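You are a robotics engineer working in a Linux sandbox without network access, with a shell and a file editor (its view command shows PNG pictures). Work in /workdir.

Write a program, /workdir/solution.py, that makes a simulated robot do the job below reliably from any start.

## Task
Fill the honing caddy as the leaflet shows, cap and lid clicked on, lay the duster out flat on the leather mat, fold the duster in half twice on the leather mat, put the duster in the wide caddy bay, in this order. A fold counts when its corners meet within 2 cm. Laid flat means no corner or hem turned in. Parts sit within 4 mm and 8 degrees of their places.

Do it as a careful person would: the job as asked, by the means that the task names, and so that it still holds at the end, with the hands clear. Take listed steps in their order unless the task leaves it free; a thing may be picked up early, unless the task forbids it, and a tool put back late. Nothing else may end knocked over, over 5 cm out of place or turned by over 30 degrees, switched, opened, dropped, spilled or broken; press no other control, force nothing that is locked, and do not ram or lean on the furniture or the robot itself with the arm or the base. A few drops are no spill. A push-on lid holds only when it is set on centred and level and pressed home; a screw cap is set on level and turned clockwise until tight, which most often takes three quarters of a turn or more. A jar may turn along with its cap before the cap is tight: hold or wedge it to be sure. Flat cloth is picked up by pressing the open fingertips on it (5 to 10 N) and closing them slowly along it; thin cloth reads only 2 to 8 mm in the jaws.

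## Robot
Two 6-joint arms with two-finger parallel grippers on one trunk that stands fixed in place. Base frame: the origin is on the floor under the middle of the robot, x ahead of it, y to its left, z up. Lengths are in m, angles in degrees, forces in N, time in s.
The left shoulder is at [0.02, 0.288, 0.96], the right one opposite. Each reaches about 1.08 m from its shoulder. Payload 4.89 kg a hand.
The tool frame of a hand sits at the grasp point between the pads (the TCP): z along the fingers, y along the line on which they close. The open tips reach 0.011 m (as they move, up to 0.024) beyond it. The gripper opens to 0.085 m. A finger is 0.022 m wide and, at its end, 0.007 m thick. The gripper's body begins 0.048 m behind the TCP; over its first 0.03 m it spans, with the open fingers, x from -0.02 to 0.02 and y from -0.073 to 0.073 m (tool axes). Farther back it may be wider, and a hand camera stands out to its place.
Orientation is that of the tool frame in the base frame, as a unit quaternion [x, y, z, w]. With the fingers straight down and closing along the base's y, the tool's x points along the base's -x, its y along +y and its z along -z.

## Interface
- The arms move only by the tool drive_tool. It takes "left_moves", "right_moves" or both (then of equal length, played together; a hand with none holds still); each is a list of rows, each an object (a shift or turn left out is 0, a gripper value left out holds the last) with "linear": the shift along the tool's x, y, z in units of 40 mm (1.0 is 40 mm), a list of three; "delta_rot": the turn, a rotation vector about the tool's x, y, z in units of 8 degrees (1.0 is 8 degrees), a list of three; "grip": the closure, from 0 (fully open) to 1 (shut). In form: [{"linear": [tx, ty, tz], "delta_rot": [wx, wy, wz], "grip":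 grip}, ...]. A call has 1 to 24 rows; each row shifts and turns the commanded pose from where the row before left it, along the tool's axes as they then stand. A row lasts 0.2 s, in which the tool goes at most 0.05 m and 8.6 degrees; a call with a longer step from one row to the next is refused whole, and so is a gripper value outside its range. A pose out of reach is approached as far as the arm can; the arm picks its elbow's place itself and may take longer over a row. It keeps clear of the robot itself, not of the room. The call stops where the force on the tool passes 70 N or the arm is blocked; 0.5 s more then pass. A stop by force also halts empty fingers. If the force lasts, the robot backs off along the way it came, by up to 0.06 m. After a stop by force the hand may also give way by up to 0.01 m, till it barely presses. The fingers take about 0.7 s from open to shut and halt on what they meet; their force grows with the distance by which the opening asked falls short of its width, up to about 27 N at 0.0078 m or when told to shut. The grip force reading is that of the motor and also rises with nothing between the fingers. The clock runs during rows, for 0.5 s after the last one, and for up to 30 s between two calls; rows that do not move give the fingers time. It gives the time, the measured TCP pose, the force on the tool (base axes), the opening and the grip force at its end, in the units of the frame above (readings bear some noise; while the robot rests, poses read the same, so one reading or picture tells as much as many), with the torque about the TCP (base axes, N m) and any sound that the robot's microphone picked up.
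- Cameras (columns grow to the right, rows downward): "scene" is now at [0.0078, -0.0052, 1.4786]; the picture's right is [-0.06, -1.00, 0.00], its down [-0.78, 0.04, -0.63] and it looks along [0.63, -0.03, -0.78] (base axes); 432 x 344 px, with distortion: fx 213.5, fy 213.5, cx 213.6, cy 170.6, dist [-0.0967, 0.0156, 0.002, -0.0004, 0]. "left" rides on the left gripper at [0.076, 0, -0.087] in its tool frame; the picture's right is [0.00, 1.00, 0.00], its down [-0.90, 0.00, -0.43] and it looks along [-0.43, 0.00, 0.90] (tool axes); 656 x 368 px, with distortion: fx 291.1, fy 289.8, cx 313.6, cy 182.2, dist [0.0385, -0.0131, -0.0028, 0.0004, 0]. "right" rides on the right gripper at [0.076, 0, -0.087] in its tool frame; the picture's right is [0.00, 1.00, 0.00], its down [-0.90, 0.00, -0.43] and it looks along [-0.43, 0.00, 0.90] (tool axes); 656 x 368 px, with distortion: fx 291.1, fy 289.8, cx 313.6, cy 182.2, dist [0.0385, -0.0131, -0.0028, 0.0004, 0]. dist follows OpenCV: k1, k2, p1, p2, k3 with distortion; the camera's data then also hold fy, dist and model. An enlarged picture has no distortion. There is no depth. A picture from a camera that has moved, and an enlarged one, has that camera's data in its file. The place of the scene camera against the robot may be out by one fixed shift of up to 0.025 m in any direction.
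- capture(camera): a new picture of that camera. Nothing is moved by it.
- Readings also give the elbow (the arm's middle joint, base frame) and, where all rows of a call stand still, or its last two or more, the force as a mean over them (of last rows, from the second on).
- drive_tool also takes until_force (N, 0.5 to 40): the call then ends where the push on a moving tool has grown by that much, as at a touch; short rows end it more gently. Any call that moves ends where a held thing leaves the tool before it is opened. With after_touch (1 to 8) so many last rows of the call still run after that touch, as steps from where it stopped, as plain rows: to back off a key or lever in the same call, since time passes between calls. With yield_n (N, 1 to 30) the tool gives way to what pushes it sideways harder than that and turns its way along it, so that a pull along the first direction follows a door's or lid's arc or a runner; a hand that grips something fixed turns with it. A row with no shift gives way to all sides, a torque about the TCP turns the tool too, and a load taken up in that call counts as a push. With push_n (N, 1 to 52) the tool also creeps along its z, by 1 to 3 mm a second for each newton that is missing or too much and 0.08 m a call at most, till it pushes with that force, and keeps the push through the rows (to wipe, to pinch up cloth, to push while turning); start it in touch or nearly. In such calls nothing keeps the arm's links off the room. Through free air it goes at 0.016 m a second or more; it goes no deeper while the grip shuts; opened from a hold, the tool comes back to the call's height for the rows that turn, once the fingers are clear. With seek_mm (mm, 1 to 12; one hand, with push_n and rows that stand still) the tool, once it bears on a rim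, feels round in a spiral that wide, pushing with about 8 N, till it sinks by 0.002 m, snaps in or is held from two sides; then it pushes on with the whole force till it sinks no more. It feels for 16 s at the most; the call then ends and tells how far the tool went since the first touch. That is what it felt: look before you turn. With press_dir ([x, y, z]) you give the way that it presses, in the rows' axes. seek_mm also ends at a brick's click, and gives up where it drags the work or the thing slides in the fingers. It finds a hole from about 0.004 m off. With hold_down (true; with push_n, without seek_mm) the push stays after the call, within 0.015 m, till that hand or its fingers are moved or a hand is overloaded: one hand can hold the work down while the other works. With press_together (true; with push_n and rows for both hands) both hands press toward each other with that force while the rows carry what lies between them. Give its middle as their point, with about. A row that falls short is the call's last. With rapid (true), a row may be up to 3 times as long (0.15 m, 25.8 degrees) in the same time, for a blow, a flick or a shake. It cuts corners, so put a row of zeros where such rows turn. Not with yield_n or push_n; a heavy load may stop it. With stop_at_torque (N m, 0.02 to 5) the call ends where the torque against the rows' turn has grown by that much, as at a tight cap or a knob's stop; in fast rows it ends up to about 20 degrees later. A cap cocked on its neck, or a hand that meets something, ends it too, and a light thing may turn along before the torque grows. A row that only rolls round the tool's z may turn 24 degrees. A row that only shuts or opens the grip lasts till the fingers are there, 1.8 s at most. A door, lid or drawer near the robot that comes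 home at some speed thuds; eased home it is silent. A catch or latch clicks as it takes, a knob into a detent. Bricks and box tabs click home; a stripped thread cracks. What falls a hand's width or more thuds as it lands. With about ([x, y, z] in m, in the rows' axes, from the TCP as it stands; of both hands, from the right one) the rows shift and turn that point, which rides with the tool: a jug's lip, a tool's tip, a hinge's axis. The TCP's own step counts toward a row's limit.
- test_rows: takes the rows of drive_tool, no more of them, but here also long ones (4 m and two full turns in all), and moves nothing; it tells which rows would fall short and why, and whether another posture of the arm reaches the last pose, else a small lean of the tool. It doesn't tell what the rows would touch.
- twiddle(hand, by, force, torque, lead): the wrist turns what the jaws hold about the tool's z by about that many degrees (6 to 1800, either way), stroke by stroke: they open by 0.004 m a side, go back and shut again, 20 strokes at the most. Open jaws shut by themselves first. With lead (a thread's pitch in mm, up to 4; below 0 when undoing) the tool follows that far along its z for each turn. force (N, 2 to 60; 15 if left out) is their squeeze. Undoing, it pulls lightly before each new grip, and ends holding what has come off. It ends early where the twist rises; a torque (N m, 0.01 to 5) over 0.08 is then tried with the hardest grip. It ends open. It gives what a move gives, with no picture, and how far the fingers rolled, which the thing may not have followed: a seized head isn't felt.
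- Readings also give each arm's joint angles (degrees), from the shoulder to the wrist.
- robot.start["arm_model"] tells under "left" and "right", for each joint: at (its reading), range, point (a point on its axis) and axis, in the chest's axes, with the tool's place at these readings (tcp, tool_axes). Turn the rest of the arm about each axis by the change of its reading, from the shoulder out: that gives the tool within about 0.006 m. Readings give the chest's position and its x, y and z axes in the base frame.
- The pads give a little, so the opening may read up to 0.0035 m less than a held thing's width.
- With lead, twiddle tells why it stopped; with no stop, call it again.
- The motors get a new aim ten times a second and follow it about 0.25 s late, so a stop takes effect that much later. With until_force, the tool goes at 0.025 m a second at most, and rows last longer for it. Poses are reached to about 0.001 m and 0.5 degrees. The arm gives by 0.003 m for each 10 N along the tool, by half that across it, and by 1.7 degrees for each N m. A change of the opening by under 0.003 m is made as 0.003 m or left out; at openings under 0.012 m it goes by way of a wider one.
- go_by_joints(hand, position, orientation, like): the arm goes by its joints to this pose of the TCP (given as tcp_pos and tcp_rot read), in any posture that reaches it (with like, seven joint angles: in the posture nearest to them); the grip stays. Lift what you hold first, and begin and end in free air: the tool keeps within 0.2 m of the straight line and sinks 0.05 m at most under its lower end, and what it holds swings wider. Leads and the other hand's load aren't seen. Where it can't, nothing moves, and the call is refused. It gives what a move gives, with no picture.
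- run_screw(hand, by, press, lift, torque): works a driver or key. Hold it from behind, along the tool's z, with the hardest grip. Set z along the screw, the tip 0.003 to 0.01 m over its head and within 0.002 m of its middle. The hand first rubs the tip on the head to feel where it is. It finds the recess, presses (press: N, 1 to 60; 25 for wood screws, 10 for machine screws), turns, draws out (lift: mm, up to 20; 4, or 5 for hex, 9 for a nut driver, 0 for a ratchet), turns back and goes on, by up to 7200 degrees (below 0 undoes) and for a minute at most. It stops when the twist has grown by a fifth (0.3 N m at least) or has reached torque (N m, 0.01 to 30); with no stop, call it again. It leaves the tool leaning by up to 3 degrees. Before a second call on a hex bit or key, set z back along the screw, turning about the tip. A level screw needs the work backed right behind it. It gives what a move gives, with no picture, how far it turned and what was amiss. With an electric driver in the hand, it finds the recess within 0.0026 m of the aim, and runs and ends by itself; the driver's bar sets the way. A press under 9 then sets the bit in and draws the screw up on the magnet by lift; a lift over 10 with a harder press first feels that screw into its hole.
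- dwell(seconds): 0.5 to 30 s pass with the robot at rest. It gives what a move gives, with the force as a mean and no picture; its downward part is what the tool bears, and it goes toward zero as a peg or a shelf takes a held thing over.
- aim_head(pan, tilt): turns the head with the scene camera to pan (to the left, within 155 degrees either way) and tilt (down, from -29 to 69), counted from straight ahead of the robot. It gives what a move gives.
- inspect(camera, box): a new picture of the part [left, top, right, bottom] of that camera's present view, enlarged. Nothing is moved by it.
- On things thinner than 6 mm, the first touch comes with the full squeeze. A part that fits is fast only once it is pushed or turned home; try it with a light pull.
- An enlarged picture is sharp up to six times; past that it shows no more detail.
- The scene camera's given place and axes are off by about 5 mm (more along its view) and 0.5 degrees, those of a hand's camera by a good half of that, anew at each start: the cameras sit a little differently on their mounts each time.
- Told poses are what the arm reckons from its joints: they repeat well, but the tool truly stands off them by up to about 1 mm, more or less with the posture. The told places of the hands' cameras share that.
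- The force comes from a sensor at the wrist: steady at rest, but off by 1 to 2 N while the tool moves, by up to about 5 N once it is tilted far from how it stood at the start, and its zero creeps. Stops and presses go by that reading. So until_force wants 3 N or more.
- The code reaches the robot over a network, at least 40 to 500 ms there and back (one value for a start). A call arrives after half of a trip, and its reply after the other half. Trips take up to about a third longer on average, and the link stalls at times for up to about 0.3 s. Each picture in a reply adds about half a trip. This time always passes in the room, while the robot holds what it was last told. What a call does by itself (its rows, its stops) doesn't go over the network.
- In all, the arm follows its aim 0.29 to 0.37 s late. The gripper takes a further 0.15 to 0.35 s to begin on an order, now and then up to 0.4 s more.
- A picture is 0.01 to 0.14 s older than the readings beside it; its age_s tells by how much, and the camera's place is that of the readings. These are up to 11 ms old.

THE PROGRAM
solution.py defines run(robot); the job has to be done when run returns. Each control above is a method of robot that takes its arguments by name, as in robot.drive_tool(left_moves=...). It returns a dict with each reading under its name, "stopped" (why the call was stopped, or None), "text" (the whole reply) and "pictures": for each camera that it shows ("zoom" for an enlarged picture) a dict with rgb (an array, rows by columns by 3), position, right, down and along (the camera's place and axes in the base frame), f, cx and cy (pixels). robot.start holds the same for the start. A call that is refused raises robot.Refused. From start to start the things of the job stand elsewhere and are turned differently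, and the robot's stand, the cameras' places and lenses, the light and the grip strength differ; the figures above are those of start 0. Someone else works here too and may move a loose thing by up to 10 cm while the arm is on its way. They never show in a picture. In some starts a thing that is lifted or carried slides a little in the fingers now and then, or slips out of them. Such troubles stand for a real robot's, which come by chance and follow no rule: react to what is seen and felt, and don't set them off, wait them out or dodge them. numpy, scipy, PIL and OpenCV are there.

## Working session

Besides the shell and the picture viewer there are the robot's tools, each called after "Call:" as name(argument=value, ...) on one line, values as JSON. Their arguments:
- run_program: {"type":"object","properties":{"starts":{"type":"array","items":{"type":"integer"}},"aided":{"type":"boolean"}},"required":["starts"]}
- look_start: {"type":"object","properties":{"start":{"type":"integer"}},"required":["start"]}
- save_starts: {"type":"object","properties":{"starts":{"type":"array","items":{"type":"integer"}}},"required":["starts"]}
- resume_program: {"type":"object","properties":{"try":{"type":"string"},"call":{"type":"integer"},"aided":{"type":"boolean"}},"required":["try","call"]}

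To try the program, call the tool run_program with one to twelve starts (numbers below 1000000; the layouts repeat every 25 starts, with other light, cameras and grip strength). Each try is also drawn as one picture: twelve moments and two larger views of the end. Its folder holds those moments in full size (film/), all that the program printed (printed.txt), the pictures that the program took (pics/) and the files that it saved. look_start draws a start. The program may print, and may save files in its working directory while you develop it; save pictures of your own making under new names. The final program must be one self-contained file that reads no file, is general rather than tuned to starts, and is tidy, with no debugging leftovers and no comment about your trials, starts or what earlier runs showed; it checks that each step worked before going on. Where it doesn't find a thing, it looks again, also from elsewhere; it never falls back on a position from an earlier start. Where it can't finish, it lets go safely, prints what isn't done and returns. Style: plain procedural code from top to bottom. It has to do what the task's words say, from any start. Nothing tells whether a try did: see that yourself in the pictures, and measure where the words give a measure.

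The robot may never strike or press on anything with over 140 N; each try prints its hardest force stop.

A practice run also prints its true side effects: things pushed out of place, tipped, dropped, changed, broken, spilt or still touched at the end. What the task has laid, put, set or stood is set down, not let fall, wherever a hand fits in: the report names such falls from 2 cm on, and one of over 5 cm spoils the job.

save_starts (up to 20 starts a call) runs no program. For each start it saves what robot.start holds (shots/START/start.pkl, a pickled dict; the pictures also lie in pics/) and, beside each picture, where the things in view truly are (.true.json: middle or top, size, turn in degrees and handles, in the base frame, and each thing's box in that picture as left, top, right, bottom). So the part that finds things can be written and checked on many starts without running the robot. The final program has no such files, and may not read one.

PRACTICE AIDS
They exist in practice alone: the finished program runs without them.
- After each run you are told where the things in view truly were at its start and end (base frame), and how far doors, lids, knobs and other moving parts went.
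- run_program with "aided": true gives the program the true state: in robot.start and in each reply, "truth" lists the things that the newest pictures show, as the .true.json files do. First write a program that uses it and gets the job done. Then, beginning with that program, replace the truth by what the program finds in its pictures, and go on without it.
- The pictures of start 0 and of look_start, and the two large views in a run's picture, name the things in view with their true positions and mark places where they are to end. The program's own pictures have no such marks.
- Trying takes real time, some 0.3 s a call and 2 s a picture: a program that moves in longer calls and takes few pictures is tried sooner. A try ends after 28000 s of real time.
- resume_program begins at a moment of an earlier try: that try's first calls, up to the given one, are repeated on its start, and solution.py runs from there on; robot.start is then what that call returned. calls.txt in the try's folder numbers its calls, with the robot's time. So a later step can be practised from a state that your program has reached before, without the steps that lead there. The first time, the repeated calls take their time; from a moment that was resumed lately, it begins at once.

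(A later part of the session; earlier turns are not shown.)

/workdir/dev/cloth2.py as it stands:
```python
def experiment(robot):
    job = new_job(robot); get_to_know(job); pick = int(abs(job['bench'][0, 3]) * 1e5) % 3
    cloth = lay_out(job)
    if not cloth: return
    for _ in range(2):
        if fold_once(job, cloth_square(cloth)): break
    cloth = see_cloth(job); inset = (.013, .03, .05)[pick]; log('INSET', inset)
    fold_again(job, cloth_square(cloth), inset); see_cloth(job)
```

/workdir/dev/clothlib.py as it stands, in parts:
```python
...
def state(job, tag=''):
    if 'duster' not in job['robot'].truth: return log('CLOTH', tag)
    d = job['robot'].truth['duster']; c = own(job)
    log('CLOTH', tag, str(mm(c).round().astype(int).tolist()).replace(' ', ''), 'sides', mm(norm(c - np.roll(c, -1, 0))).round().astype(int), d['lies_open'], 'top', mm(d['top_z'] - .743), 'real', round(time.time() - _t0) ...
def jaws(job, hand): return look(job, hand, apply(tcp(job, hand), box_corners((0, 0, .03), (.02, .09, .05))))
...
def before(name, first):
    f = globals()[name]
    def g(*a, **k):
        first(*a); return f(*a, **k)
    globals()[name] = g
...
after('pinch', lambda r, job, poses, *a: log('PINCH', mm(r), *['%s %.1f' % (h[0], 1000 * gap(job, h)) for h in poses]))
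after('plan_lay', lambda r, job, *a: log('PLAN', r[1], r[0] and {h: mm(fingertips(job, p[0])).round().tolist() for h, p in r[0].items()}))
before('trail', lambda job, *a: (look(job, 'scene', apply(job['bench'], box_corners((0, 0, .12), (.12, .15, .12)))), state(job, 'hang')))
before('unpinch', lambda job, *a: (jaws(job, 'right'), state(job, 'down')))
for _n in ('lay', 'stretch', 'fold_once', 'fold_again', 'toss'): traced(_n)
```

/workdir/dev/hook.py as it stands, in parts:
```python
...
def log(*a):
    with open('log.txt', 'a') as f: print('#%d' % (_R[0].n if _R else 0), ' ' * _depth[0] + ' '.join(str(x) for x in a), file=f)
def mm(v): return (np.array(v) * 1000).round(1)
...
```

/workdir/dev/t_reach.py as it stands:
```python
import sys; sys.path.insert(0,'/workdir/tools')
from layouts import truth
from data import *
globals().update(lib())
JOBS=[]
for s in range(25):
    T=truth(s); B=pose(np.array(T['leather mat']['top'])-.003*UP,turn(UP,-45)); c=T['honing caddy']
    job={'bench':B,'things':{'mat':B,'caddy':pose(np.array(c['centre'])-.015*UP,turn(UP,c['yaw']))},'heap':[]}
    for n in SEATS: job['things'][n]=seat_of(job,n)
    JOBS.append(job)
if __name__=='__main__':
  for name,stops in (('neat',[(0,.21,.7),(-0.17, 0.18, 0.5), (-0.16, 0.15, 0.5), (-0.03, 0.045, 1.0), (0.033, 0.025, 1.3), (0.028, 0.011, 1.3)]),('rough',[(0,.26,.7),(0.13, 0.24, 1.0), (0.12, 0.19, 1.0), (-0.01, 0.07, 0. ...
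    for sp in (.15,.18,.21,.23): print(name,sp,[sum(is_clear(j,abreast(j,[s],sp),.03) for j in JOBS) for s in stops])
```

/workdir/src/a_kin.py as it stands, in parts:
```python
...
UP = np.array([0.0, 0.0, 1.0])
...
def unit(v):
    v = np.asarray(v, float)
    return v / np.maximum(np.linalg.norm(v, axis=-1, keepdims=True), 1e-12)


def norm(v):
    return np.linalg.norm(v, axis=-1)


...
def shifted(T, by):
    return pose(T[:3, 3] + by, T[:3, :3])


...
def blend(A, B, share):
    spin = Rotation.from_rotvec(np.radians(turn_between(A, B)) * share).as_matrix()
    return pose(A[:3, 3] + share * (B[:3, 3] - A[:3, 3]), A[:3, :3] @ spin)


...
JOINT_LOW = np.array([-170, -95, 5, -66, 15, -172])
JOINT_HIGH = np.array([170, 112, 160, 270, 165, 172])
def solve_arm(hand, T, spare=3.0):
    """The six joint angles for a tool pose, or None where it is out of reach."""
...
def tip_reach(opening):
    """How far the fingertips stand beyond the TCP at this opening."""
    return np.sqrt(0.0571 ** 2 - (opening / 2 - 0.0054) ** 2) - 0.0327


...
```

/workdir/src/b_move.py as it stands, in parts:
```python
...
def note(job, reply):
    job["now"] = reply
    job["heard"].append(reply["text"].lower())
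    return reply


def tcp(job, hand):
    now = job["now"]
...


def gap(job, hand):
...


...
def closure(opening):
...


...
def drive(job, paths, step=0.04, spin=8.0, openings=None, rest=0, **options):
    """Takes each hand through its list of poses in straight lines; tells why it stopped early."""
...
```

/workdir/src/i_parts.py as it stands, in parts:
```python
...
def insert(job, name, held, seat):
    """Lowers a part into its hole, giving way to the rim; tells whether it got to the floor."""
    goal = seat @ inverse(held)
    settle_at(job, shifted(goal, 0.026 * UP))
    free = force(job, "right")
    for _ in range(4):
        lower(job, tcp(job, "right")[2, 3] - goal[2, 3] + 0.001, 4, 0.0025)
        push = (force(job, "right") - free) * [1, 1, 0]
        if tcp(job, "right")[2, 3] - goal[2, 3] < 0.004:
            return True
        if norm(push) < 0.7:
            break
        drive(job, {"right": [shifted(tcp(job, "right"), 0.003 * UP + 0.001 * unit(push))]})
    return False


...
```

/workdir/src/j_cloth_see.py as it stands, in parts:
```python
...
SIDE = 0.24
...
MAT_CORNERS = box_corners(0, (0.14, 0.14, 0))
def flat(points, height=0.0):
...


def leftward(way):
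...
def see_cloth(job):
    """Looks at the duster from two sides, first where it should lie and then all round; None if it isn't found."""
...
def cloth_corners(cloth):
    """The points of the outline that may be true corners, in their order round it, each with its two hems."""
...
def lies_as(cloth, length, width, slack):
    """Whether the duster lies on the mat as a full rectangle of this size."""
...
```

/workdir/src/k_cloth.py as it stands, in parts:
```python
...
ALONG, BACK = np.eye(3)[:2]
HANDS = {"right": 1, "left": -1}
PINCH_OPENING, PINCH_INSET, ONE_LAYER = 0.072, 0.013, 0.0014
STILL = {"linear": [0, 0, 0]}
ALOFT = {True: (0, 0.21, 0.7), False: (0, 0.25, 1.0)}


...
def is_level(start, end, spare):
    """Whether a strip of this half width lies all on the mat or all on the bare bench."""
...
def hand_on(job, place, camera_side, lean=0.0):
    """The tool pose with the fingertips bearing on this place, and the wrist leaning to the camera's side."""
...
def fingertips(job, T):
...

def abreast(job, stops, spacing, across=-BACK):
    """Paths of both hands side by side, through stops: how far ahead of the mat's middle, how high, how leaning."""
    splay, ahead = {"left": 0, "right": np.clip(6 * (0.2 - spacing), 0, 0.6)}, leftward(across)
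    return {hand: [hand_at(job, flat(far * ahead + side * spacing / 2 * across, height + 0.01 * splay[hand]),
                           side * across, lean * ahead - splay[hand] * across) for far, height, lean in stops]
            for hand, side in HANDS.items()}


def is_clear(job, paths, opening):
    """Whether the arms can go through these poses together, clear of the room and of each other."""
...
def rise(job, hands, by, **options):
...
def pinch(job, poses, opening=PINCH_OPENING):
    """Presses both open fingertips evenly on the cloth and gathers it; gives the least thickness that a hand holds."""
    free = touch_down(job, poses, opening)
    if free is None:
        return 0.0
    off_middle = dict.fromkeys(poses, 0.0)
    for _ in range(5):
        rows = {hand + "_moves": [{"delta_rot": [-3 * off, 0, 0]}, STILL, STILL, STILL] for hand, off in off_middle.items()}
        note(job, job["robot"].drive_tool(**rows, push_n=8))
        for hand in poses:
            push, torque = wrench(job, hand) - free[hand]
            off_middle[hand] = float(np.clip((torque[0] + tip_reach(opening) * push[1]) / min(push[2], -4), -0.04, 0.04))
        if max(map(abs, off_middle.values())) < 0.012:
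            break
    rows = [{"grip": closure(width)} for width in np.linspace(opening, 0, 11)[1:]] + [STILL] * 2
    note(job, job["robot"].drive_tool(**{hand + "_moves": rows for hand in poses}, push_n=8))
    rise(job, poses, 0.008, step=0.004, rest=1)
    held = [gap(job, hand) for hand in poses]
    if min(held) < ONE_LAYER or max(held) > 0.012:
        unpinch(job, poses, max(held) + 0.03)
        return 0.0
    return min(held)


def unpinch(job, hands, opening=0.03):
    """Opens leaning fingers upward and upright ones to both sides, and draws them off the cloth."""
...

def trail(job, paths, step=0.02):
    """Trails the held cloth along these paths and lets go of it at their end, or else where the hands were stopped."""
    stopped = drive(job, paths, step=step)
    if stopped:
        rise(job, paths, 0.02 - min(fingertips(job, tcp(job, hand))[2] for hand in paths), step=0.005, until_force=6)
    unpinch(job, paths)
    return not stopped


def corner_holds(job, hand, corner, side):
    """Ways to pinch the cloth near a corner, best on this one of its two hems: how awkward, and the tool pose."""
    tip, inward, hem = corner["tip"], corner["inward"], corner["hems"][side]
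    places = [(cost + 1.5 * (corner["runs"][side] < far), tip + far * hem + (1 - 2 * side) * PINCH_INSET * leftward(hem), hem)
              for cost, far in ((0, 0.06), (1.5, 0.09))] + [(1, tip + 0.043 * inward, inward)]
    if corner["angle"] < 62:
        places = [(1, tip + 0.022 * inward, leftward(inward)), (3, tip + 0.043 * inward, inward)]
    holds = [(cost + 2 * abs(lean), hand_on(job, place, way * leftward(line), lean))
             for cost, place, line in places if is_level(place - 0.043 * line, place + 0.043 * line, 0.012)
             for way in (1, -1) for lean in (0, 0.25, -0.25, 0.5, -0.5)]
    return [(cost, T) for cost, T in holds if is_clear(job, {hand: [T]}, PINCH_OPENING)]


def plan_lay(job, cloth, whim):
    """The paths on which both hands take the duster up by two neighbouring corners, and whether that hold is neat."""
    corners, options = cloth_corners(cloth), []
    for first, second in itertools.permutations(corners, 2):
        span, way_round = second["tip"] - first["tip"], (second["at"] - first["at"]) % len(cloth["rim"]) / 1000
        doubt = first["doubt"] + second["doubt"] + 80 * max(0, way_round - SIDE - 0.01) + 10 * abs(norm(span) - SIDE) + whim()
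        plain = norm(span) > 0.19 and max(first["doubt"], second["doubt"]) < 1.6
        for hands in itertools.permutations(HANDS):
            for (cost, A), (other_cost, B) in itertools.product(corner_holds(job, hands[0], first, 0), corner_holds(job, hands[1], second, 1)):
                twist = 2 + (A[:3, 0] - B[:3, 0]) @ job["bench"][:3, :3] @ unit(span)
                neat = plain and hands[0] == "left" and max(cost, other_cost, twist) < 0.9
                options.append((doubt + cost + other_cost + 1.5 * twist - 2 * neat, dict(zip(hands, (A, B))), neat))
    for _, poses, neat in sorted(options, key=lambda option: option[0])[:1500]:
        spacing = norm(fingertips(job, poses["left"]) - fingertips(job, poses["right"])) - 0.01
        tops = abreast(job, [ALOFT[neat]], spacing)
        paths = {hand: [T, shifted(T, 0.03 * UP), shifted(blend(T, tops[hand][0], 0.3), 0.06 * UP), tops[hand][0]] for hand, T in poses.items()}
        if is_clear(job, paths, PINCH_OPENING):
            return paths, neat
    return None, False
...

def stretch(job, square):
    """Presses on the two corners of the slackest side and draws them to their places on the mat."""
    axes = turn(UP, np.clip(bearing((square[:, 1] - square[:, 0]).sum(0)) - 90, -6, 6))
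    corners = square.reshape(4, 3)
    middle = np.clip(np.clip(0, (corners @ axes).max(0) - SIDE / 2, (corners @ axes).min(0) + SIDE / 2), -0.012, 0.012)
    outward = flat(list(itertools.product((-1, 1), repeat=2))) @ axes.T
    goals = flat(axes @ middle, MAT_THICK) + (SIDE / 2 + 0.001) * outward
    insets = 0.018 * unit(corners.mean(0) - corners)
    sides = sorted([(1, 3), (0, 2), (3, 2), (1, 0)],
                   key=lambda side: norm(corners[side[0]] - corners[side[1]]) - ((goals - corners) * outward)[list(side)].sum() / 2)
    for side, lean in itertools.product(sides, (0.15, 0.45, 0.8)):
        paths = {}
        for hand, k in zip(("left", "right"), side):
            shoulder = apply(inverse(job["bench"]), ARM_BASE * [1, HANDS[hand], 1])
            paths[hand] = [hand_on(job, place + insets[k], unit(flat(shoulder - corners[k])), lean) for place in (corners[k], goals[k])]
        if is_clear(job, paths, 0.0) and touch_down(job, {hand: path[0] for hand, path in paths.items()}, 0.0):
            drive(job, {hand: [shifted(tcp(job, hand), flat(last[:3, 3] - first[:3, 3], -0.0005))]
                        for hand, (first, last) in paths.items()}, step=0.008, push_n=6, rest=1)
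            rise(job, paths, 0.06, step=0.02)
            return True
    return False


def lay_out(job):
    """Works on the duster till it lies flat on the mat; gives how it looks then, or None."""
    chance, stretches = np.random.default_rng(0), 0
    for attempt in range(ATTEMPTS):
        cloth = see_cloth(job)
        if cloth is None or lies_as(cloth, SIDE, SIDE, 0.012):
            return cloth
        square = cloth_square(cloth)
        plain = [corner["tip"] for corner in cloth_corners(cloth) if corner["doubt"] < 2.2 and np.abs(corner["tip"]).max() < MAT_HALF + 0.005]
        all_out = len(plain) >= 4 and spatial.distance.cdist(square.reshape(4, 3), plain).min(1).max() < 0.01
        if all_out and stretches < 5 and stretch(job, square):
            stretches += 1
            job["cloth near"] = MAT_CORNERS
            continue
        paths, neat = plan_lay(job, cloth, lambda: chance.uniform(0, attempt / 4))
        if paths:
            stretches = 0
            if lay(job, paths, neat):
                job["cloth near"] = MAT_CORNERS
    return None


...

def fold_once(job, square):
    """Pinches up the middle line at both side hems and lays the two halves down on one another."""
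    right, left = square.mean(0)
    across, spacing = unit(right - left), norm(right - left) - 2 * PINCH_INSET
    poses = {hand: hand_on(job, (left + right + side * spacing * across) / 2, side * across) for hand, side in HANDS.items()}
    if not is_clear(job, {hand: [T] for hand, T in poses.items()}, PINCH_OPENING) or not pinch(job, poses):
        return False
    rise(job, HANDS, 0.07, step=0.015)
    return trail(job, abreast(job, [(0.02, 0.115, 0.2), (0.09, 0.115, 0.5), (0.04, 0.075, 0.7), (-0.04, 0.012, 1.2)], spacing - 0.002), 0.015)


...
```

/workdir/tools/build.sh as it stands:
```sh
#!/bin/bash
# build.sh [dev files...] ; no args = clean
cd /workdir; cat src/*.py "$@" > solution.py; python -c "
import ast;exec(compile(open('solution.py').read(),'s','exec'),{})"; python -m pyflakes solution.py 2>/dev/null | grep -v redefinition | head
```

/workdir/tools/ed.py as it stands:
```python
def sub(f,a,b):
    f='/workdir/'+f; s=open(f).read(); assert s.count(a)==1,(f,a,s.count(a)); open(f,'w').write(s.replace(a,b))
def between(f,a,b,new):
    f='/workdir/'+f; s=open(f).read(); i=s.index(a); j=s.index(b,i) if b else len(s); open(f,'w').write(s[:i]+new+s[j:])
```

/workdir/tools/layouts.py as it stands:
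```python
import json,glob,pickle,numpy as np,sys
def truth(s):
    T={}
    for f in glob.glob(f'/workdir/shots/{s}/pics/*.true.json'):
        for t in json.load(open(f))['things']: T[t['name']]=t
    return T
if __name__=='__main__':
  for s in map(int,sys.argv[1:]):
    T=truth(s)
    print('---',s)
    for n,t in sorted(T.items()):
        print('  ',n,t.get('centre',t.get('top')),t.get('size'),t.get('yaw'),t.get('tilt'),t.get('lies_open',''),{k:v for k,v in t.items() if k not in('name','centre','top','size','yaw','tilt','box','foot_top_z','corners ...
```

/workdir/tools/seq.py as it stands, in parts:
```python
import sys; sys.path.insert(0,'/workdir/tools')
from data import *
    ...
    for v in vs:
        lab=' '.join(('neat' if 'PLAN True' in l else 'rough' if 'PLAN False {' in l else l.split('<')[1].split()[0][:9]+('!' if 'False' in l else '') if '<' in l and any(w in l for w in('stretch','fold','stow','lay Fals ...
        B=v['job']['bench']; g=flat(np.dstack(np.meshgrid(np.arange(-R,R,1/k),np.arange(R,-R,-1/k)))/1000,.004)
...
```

View /workdir/pics/m1.png

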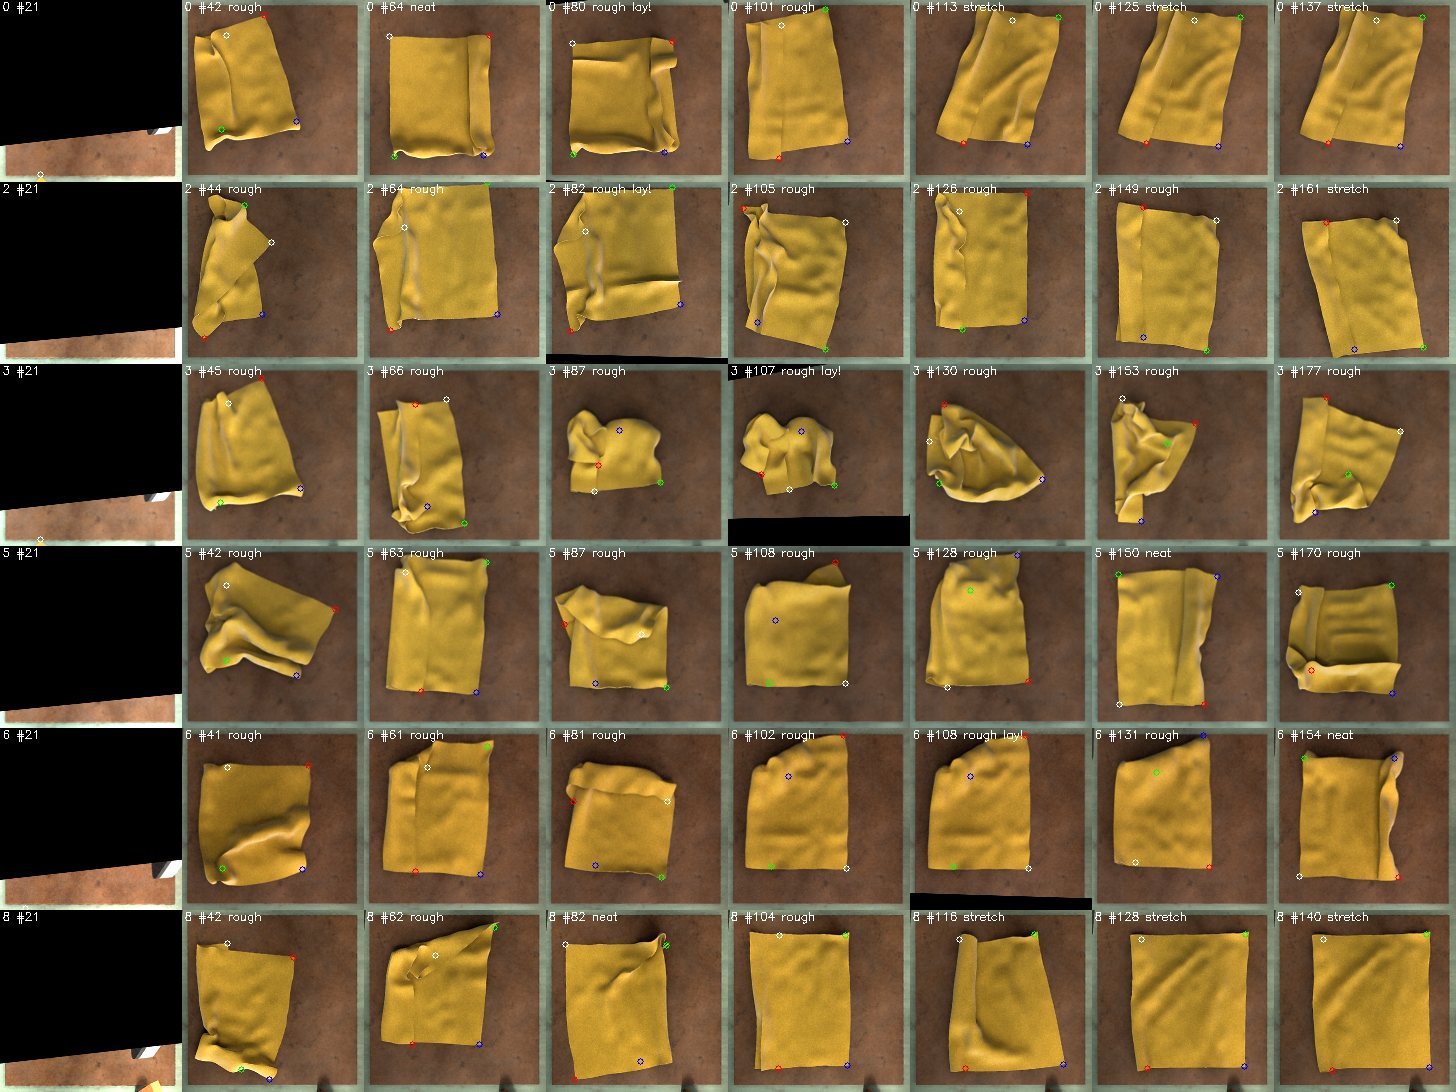

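```bash
cd /workdir; cat > /tmp/e1.py <<'EOF'
import sys; sys.path.insert(0,'/workdir/tools')
from ed import *
F='src/k_cloth.py'
sub(F,'''ALOFT = {True: (0, 0.21, 0.7), False: (0, 0.25, 1.0)}
''','')
sub(F,'''    rows = [{"grip": closure(width)} for width in np.linspace(opening, 0, 11)[1:]] + [STILL] * 2
    note(job, job["robot"].drive_tool(**{hand + "_moves": rows for hand in poses}, push_n=8))
''','''    for _ in range(4):
        count = int(max(gap(job, hand) for hand in poses) / 0.007) + 2
        rows = {hand + "_moves": [{"grip": closure(width)} for width in np.linspace(gap(job, hand) * (gap(job, hand) > 0.012), 0, count)[1:]]
                + [STILL] * 2 for hand in poses}
        if not note(job, job["robot"].drive_tool(**rows, push_n=8))["stopped"]:
            break
''')
between(F,'def trail(','def stretch(','''def trail(job, paths, step=0.02):
    """Trails the held cloth along these paths; if the hands are stopped on the way, they set it down there."""
    stopped = drive(job, paths, step=step, rest=1)
    if stopped:
        rise(job, paths, 0.02 - min(fingertips(job, tcp(job, hand))[2] for hand in paths), step=0.005, until_force=6)
        unpinch(job, paths)
    return not stopped


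def smooth_out(job, way):
    """Undoes both pinches: the fingertips press on the cloth and open along it, while they draw it this way."""
    for hand in HANDS:
        rise(job, [hand], -0.014, step=0.003, until_force=4)
    widths, rows = np.linspace(0.002, 0.066, 9), {}
    for hand in HANDS:
        ahead = way @ job["bench"][:3, :3].T @ tcp(job, hand)[:3, :3]
        rows[hand + "_moves"] = [{"linear": ((0.0075 * ahead + (tip_reach(last) - tip_reach(width)) * UP) / 0.04).tolist(), "grip": closure(width)}
                                 for last, width in zip(widths, widths[1:])] + [STILL] * 2
    note(job, job["robot"].drive_tool(**rows, push_n=6))
    rise(job, HANDS, 0.06, step=0.015)


def corner_holds(job, hand, corner, side):
    """Ways to pinch the cloth near a corner, best on this one of its two hems."""
    tip, inward, hem = corner["tip"], corner["inward"], corner["hems"][side]
    holds = [(cost + 1.5 * (corner["runs"][side] < 0.06), tip + 0.06 * hem + (1 - 2 * side) * inset * leftward(hem), hem, inset, 0.15)
             for cost, inset in ((0, PINCH_INSET), (0.4, 0.028), (1.0, 0.043))] + [(1, tip + 0.043 * inward, inward, 0.03, 0.19)]
    if corner["angle"] < 62:
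        holds = [(1, tip + 0.022 * inward, leftward(inward), 0.015, 0.22), (3, tip + 0.043 * inward, inward, 0.03, 0.19)]
    holds = [{"cost": cost + 2 * abs(lean), "pose": hand_on(job, place, way * leftward(line), lean), "inset": inset, "drop": drop}
             for cost, place, line, inset, drop in holds if is_level(place - 0.043 * line, place + 0.043 * line, 0.012)
             for way in (1, -1) for lean in (0, 0.25, -0.25, 0.5, -0.5)]
    return [hold for hold in holds if is_clear(job, {hand: [hold["pose"]]}, PINCH_OPENING)]


def plan_lay(job, cloth, mistrust):
    """How both hands take the duster up by two neighbouring corners, and which way they trail it, the same face up."""
    corners, options = cloth_corners(cloth), []
    holds = {(k, hand, side): corner_holds(job, hand, corner, side) for k, corner in enumerate(corners) for hand in HANDS for side in (0, 1)}
    doubts = [corner["doubt"] + mistrust(corner["tip"]) for corner in corners]
    for (i, first), (k, second) in itertools.permutations(enumerate(corners), 2):
        span, way_round = second["tip"] - first["tip"], (second["at"] - first["at"]) % len(cloth["rim"]) / 1000
        doubt = doubts[i] + doubts[k] + 80 * max(0, way_round - SIDE - 0.01) + np.interp(norm(span), (0, 0.16, 0.225), (4, 2.5, 0))
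        for hands in itertools.permutations(HANDS):
            for A, B in itertools.product(holds[i, hands[0], 0], holds[k, hands[1], 1]):
                twist = 2 + (A["pose"][:3, 0] - B["pose"][:3, 0]) @ job["bench"][:3, :3] @ unit(span)
                options.append((doubt + A["cost"] + B["cost"] + 1.5 * twist, dict(zip(hands, (A, B))), -HANDS[hands[0]]))
    for _, pair, toward in sorted(options, key=lambda option: option[0])[:1500]:
        spacing = norm(fingertips(job, pair["left"]["pose"]) - fingertips(job, pair["right"]["pose"])) - 0.01
        drop = max(hold["drop"] for hold in pair.values())
        tops = abreast(job, [(0, drop + 0.04, 0.9)], spacing)
        paths = {hand: [hold["pose"], shifted(hold["pose"], 0.03 * UP), shifted(blend(hold["pose"], tops[hand][0], 0.3), 0.06 * UP), tops[hand][0]]
                 for hand, hold in pair.items()}
        if is_clear(job, paths, PINCH_OPENING):
            return {"paths": paths, "toward": toward, "drop": drop, "aside": (pair["right"]["inset"] - pair["left"]["inset"]) / 2}
    return None


def lay(job, plan):
    """Takes the duster up, stretches it, trails it out on the mat and turns its last strip outward."""
    toward, drop = plan["toward"], plan["drop"]
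    if not pinch(job, {hand: path[0] for hand, path in plan["paths"].items()}):
        return False
    job["cloth near"] = MAT_CORNERS
    top = (0, drop + 0.04, 0.9)
    if not trail(job, {hand: path[2:] for hand, path in plan["paths"].items()}, 0.03):
        return False
    drive(job, abreast(job, [top], SIDE - 0.01), step=0.0025, until_force=3)
    spacing = norm(fingertips(job, tcp(job, "right")) - fingertips(job, tcp(job, "left"))) - 0.005
    stops = [top] + [(-0.135 * toward, drop + height, 0.75 - 0.25 * toward) for height in (0.02, -0.01)]
    stops += [(far * toward, height, lean * toward) for far, height, lean in ((-0.02, 0.045, 0.4), (0.018, 0.038, 0.5), (0, 0.012, 0.5), (0.002, 0.011, 0.01))]
    if not trail(job, abreast(job, stops, spacing, aside=plan["aside"]), 0.025):
        return False
    smooth_out(job, toward * ALONG)
    return True


''')
between(F,'def lay_out(','def fold_once(','''def lay_out(job):
    """Works on the duster till it lies flat on the mat; gives how it looks then, or None."""
    chance, toward = np.random.default_rng(0), 0
    for attempt in range(ATTEMPTS):
        cloth = see_cloth(job)
        if cloth is None or lies_as(cloth, SIDE, SIDE, 0.012):
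            return cloth
        front = np.max(toward * cloth["rim"][:, 0])
        plan = plan_lay(job, cloth, lambda tip: (toward * tip[0] > front - 0.07) + chance.uniform(0, attempt / 8))
        toward = plan["toward"] if plan and lay(job, plan) else 0
    see_cloth(job)
    return None


ATTEMPTS = 5


''')
sub(F,'def abreast(job, stops, spacing, across=-BACK):','def abreast(job, stops, spacing, across=-BACK, aside=0.0):')
sub(F,'flat(far * ahead + side * spacing / 2 * across,','flat(far * ahead + (side * spacing / 2 - aside) * across,')
sub('dev/clothlib.py',"""log('PLAN', r[1], r[0] and {h: mm(fingertips(job, p[0])).round().tolist() for h, p in r[0].items()})""","""log('PLAN', r and ('%+d' % r['toward'], r['drop'], {h: mm(fingertips(job, p[0])).round().tolist() for h, p in r['paths'].items()}))""")
sub('dev/clothlib.py',"before('unpinch'","before('smooth_out', lambda job, *a: (jaws(job, 'right'), jaws(job, 'left'), state(job, 'down')))\nbefore('unpinch'")
sub('dev/clothlib.py',"before('trail', lambda job, *a: (look","before('trail', lambda job, *a: fingertips(job, tcp(job, 'right'))[2] > .05 and (look")
sub('tools/seq.py',"""'neat' if 'PLAN True' in l else 'rough' if 'PLAN False {' in l else""","""l.split("'")[1]+l.split(',')[1] if 'PLAN (' in l else""")
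EOF
python /tmp/e1.py; tools/build.sh dev/hook.py dev/clothlib.py dev/cloth2.py; cat tools/data.py; cat > /tmp/t.py <<'EOF'
import sys; sys.path.insert(0,'/workdir/dev')
from t_reach import *
for toward in (1,-1):
  for drop in (.15,.22):
    top=(0,drop+.04,.9)
    stops = [top] + [(-0.135 * toward, drop + height, 0.75 - 0.25 * toward) for height in (0.02, -0.01)]
    stops += [(far * toward, height, lean * toward) for far, height, lean in ((-0.02, 0.045, 0.4), (0.018, 0.038, 0.5), (0, 0.012, 0.5), (0.002, 0.011, 0.01),(.062,.003,.01),(.062,.06,.01))]
    for sp in (.12,.15,.18,.215): print(toward,drop,sp,[sum(is_clear(j,abreast(j,[s],sp),.03) for j in JOBS) for s in stops])
EOF
python /tmp/t.py
```

```text
import glob,pickle,cv2,numpy as np,sys,os
def lib(pattern='src/[a-y]_*.py'):
    g={}
    for f in sorted(glob.glob('/workdir/'+pattern)): exec(compile(open(f).read(),f,'exec'),g)
    return g
def load(run):
    vs=[]
    with open(run+'/views.pkl','rb') as f:
        while True:
            try: vs.append(pickle.load(f))
            except EOFError: break
    fs=sorted(glob.glob(run+'/pics/*zoom.png'),key=lambda p:int(os.path.basename(p).split('_')[0]))
    fs=fs[-len(vs):] if len(fs)>len(vs) else fs
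    for v,p in zip(vs,fs): v['rgb']=cv2.imread(p)[:,:,::-1].copy(); v['file']=p
    return vs
RUNS=['/workdir/runs/014_start%d'%s for s in (3,4,7,8,9,10,11,13,17,19,21,24)]
OLD=['/workdir/runs/011_start%d'%s for s in (1,2,5,6)]
np.set_printoptions(suppress=True,precision=3,linewidth=170)
1 0.15 0.12 [25, 25, 25, 25, 25, 25, 25, 25, 25]
1 0.15 0.15 [25, 25, 25, 25, 25, 25, 25, 25, 25]
1 0.15 0.18 [25, 25, 25, 25, 25, 25, 25, 25, 25]
1 0.15 0.215 [25, 25, 25, 25, 25, 25, 25, 25, 25]
1 0.22 0.12 [25, 25, 25, 25, 25, 25, 25, 25, 25]
1 0.22 0.15 [25, 25, 25, 25, 25, 25, 25, 25, 25]
1 0.22 0.18 [25, 25, 25, 25, 25, 25, 25, 25, 25]
1 0.22 0.215 [25, 25, 25, 25, 25, 25, 25, 25, 25]
-1 0.15 0.12 [25, 25, 25, 24, 25, 24, 25, 25, 25]
-1 0.15 0.15 [25, 25, 25, 24, 25, 24, 25, 25, 25]
-1 0.15 0.18 [25, 25, 25, 24, 24, 24, 25, 25, 25]
-1 0.15 0.215 [25, 25, 25, 24, 24, 0, 25, 25, 25]
-1 0.22 0.12 [25, 25, 25, 24, 25, 24, 25, 25, 25]
-1 0.22 0.15 [25, 25, 25, 24, 25, 24, 25, 25, 25]
-1 0.22 0.18 [25, 25, 25, 24, 24, 24, 25, 25, 25]
-1 0.22 0.215 [25, 25, 25, 24, 24, 0, 25, 25, 25]
```

```bash
cd /workdir; cat > /tmp/t.py <<'EOF'
import sys; sys.path.insert(0,'/workdir/dev')
from t_reach import *
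for far,h,lean in ((0,.012,-.3),(0,.012,-.4),(-.01,.012,-.4),(-.01,.012,-.5),(-.02,.012,-.5),(.01,.045,-.3),(-.028,.038,-.5)):
    print(far,h,lean,[sum(is_clear(j,abreast(j,[(far,h,lean)],sp,aside=a),.0) for j in JOBS) for sp,a in ((.215,0),(.2,.008),(.2,-.008),(.23,0))])
j=JOBS[0]; p=abreast(j,[(0,.012,-.5)],.215)
for h in p: print(h,solve_arm(h,p[h][0],0))
print(JOINT_LOW,JOINT_HIGH)
EOF
python /tmp/t.py
```

```text
0 0.012 -0.3 [25, 25, 25, 25]
0 0.012 -0.4 [24, 24, 25, 23]
-0.01 0.012 -0.4 [25, 25, 25, 24]
-0.01 0.012 -0.5 [24, 24, 24, 23]
-0.02 0.012 -0.5 [24, 24, 25, 23]
0.01 0.045 -0.3 [25, 25, 25, 24]
-0.028 0.038 -0.5 [25, 25, 25, 23]
right [ 19.302  43.046  88.378 119.191  66.235 -28.281]
left [  14.737   57.988   55.398   90.029  103.025 -117.559]
[-170  -95    5  -66   15 -172] [170 112 160 270 165 172]
```

```bash
cd /workdir; cat > /tmp/e1.py <<'EOF'
import sys; sys.path.insert(0,'/workdir/tools')
from ed import *
F='src/k_cloth.py'
between(F,'    stops += [(far * toward','    if not trail(job, abreast(job, stops','''    stops += [(far * toward + (drop - 0.15) * (0.7 * toward - 0.3), height, lean * (0.44 * toward + 0.06))
              for far, height, lean in ((-0.02, 0.045, 0.6), (0.022, 0.038, 1), (0.004, 0.012, 1), (0.005, 0.011, 0))]
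''')
EOF
python /tmp/e1.py; tools/build.sh dev/hook.py dev/clothlib.py dev/cloth2.py
```

```text
(no output)
```

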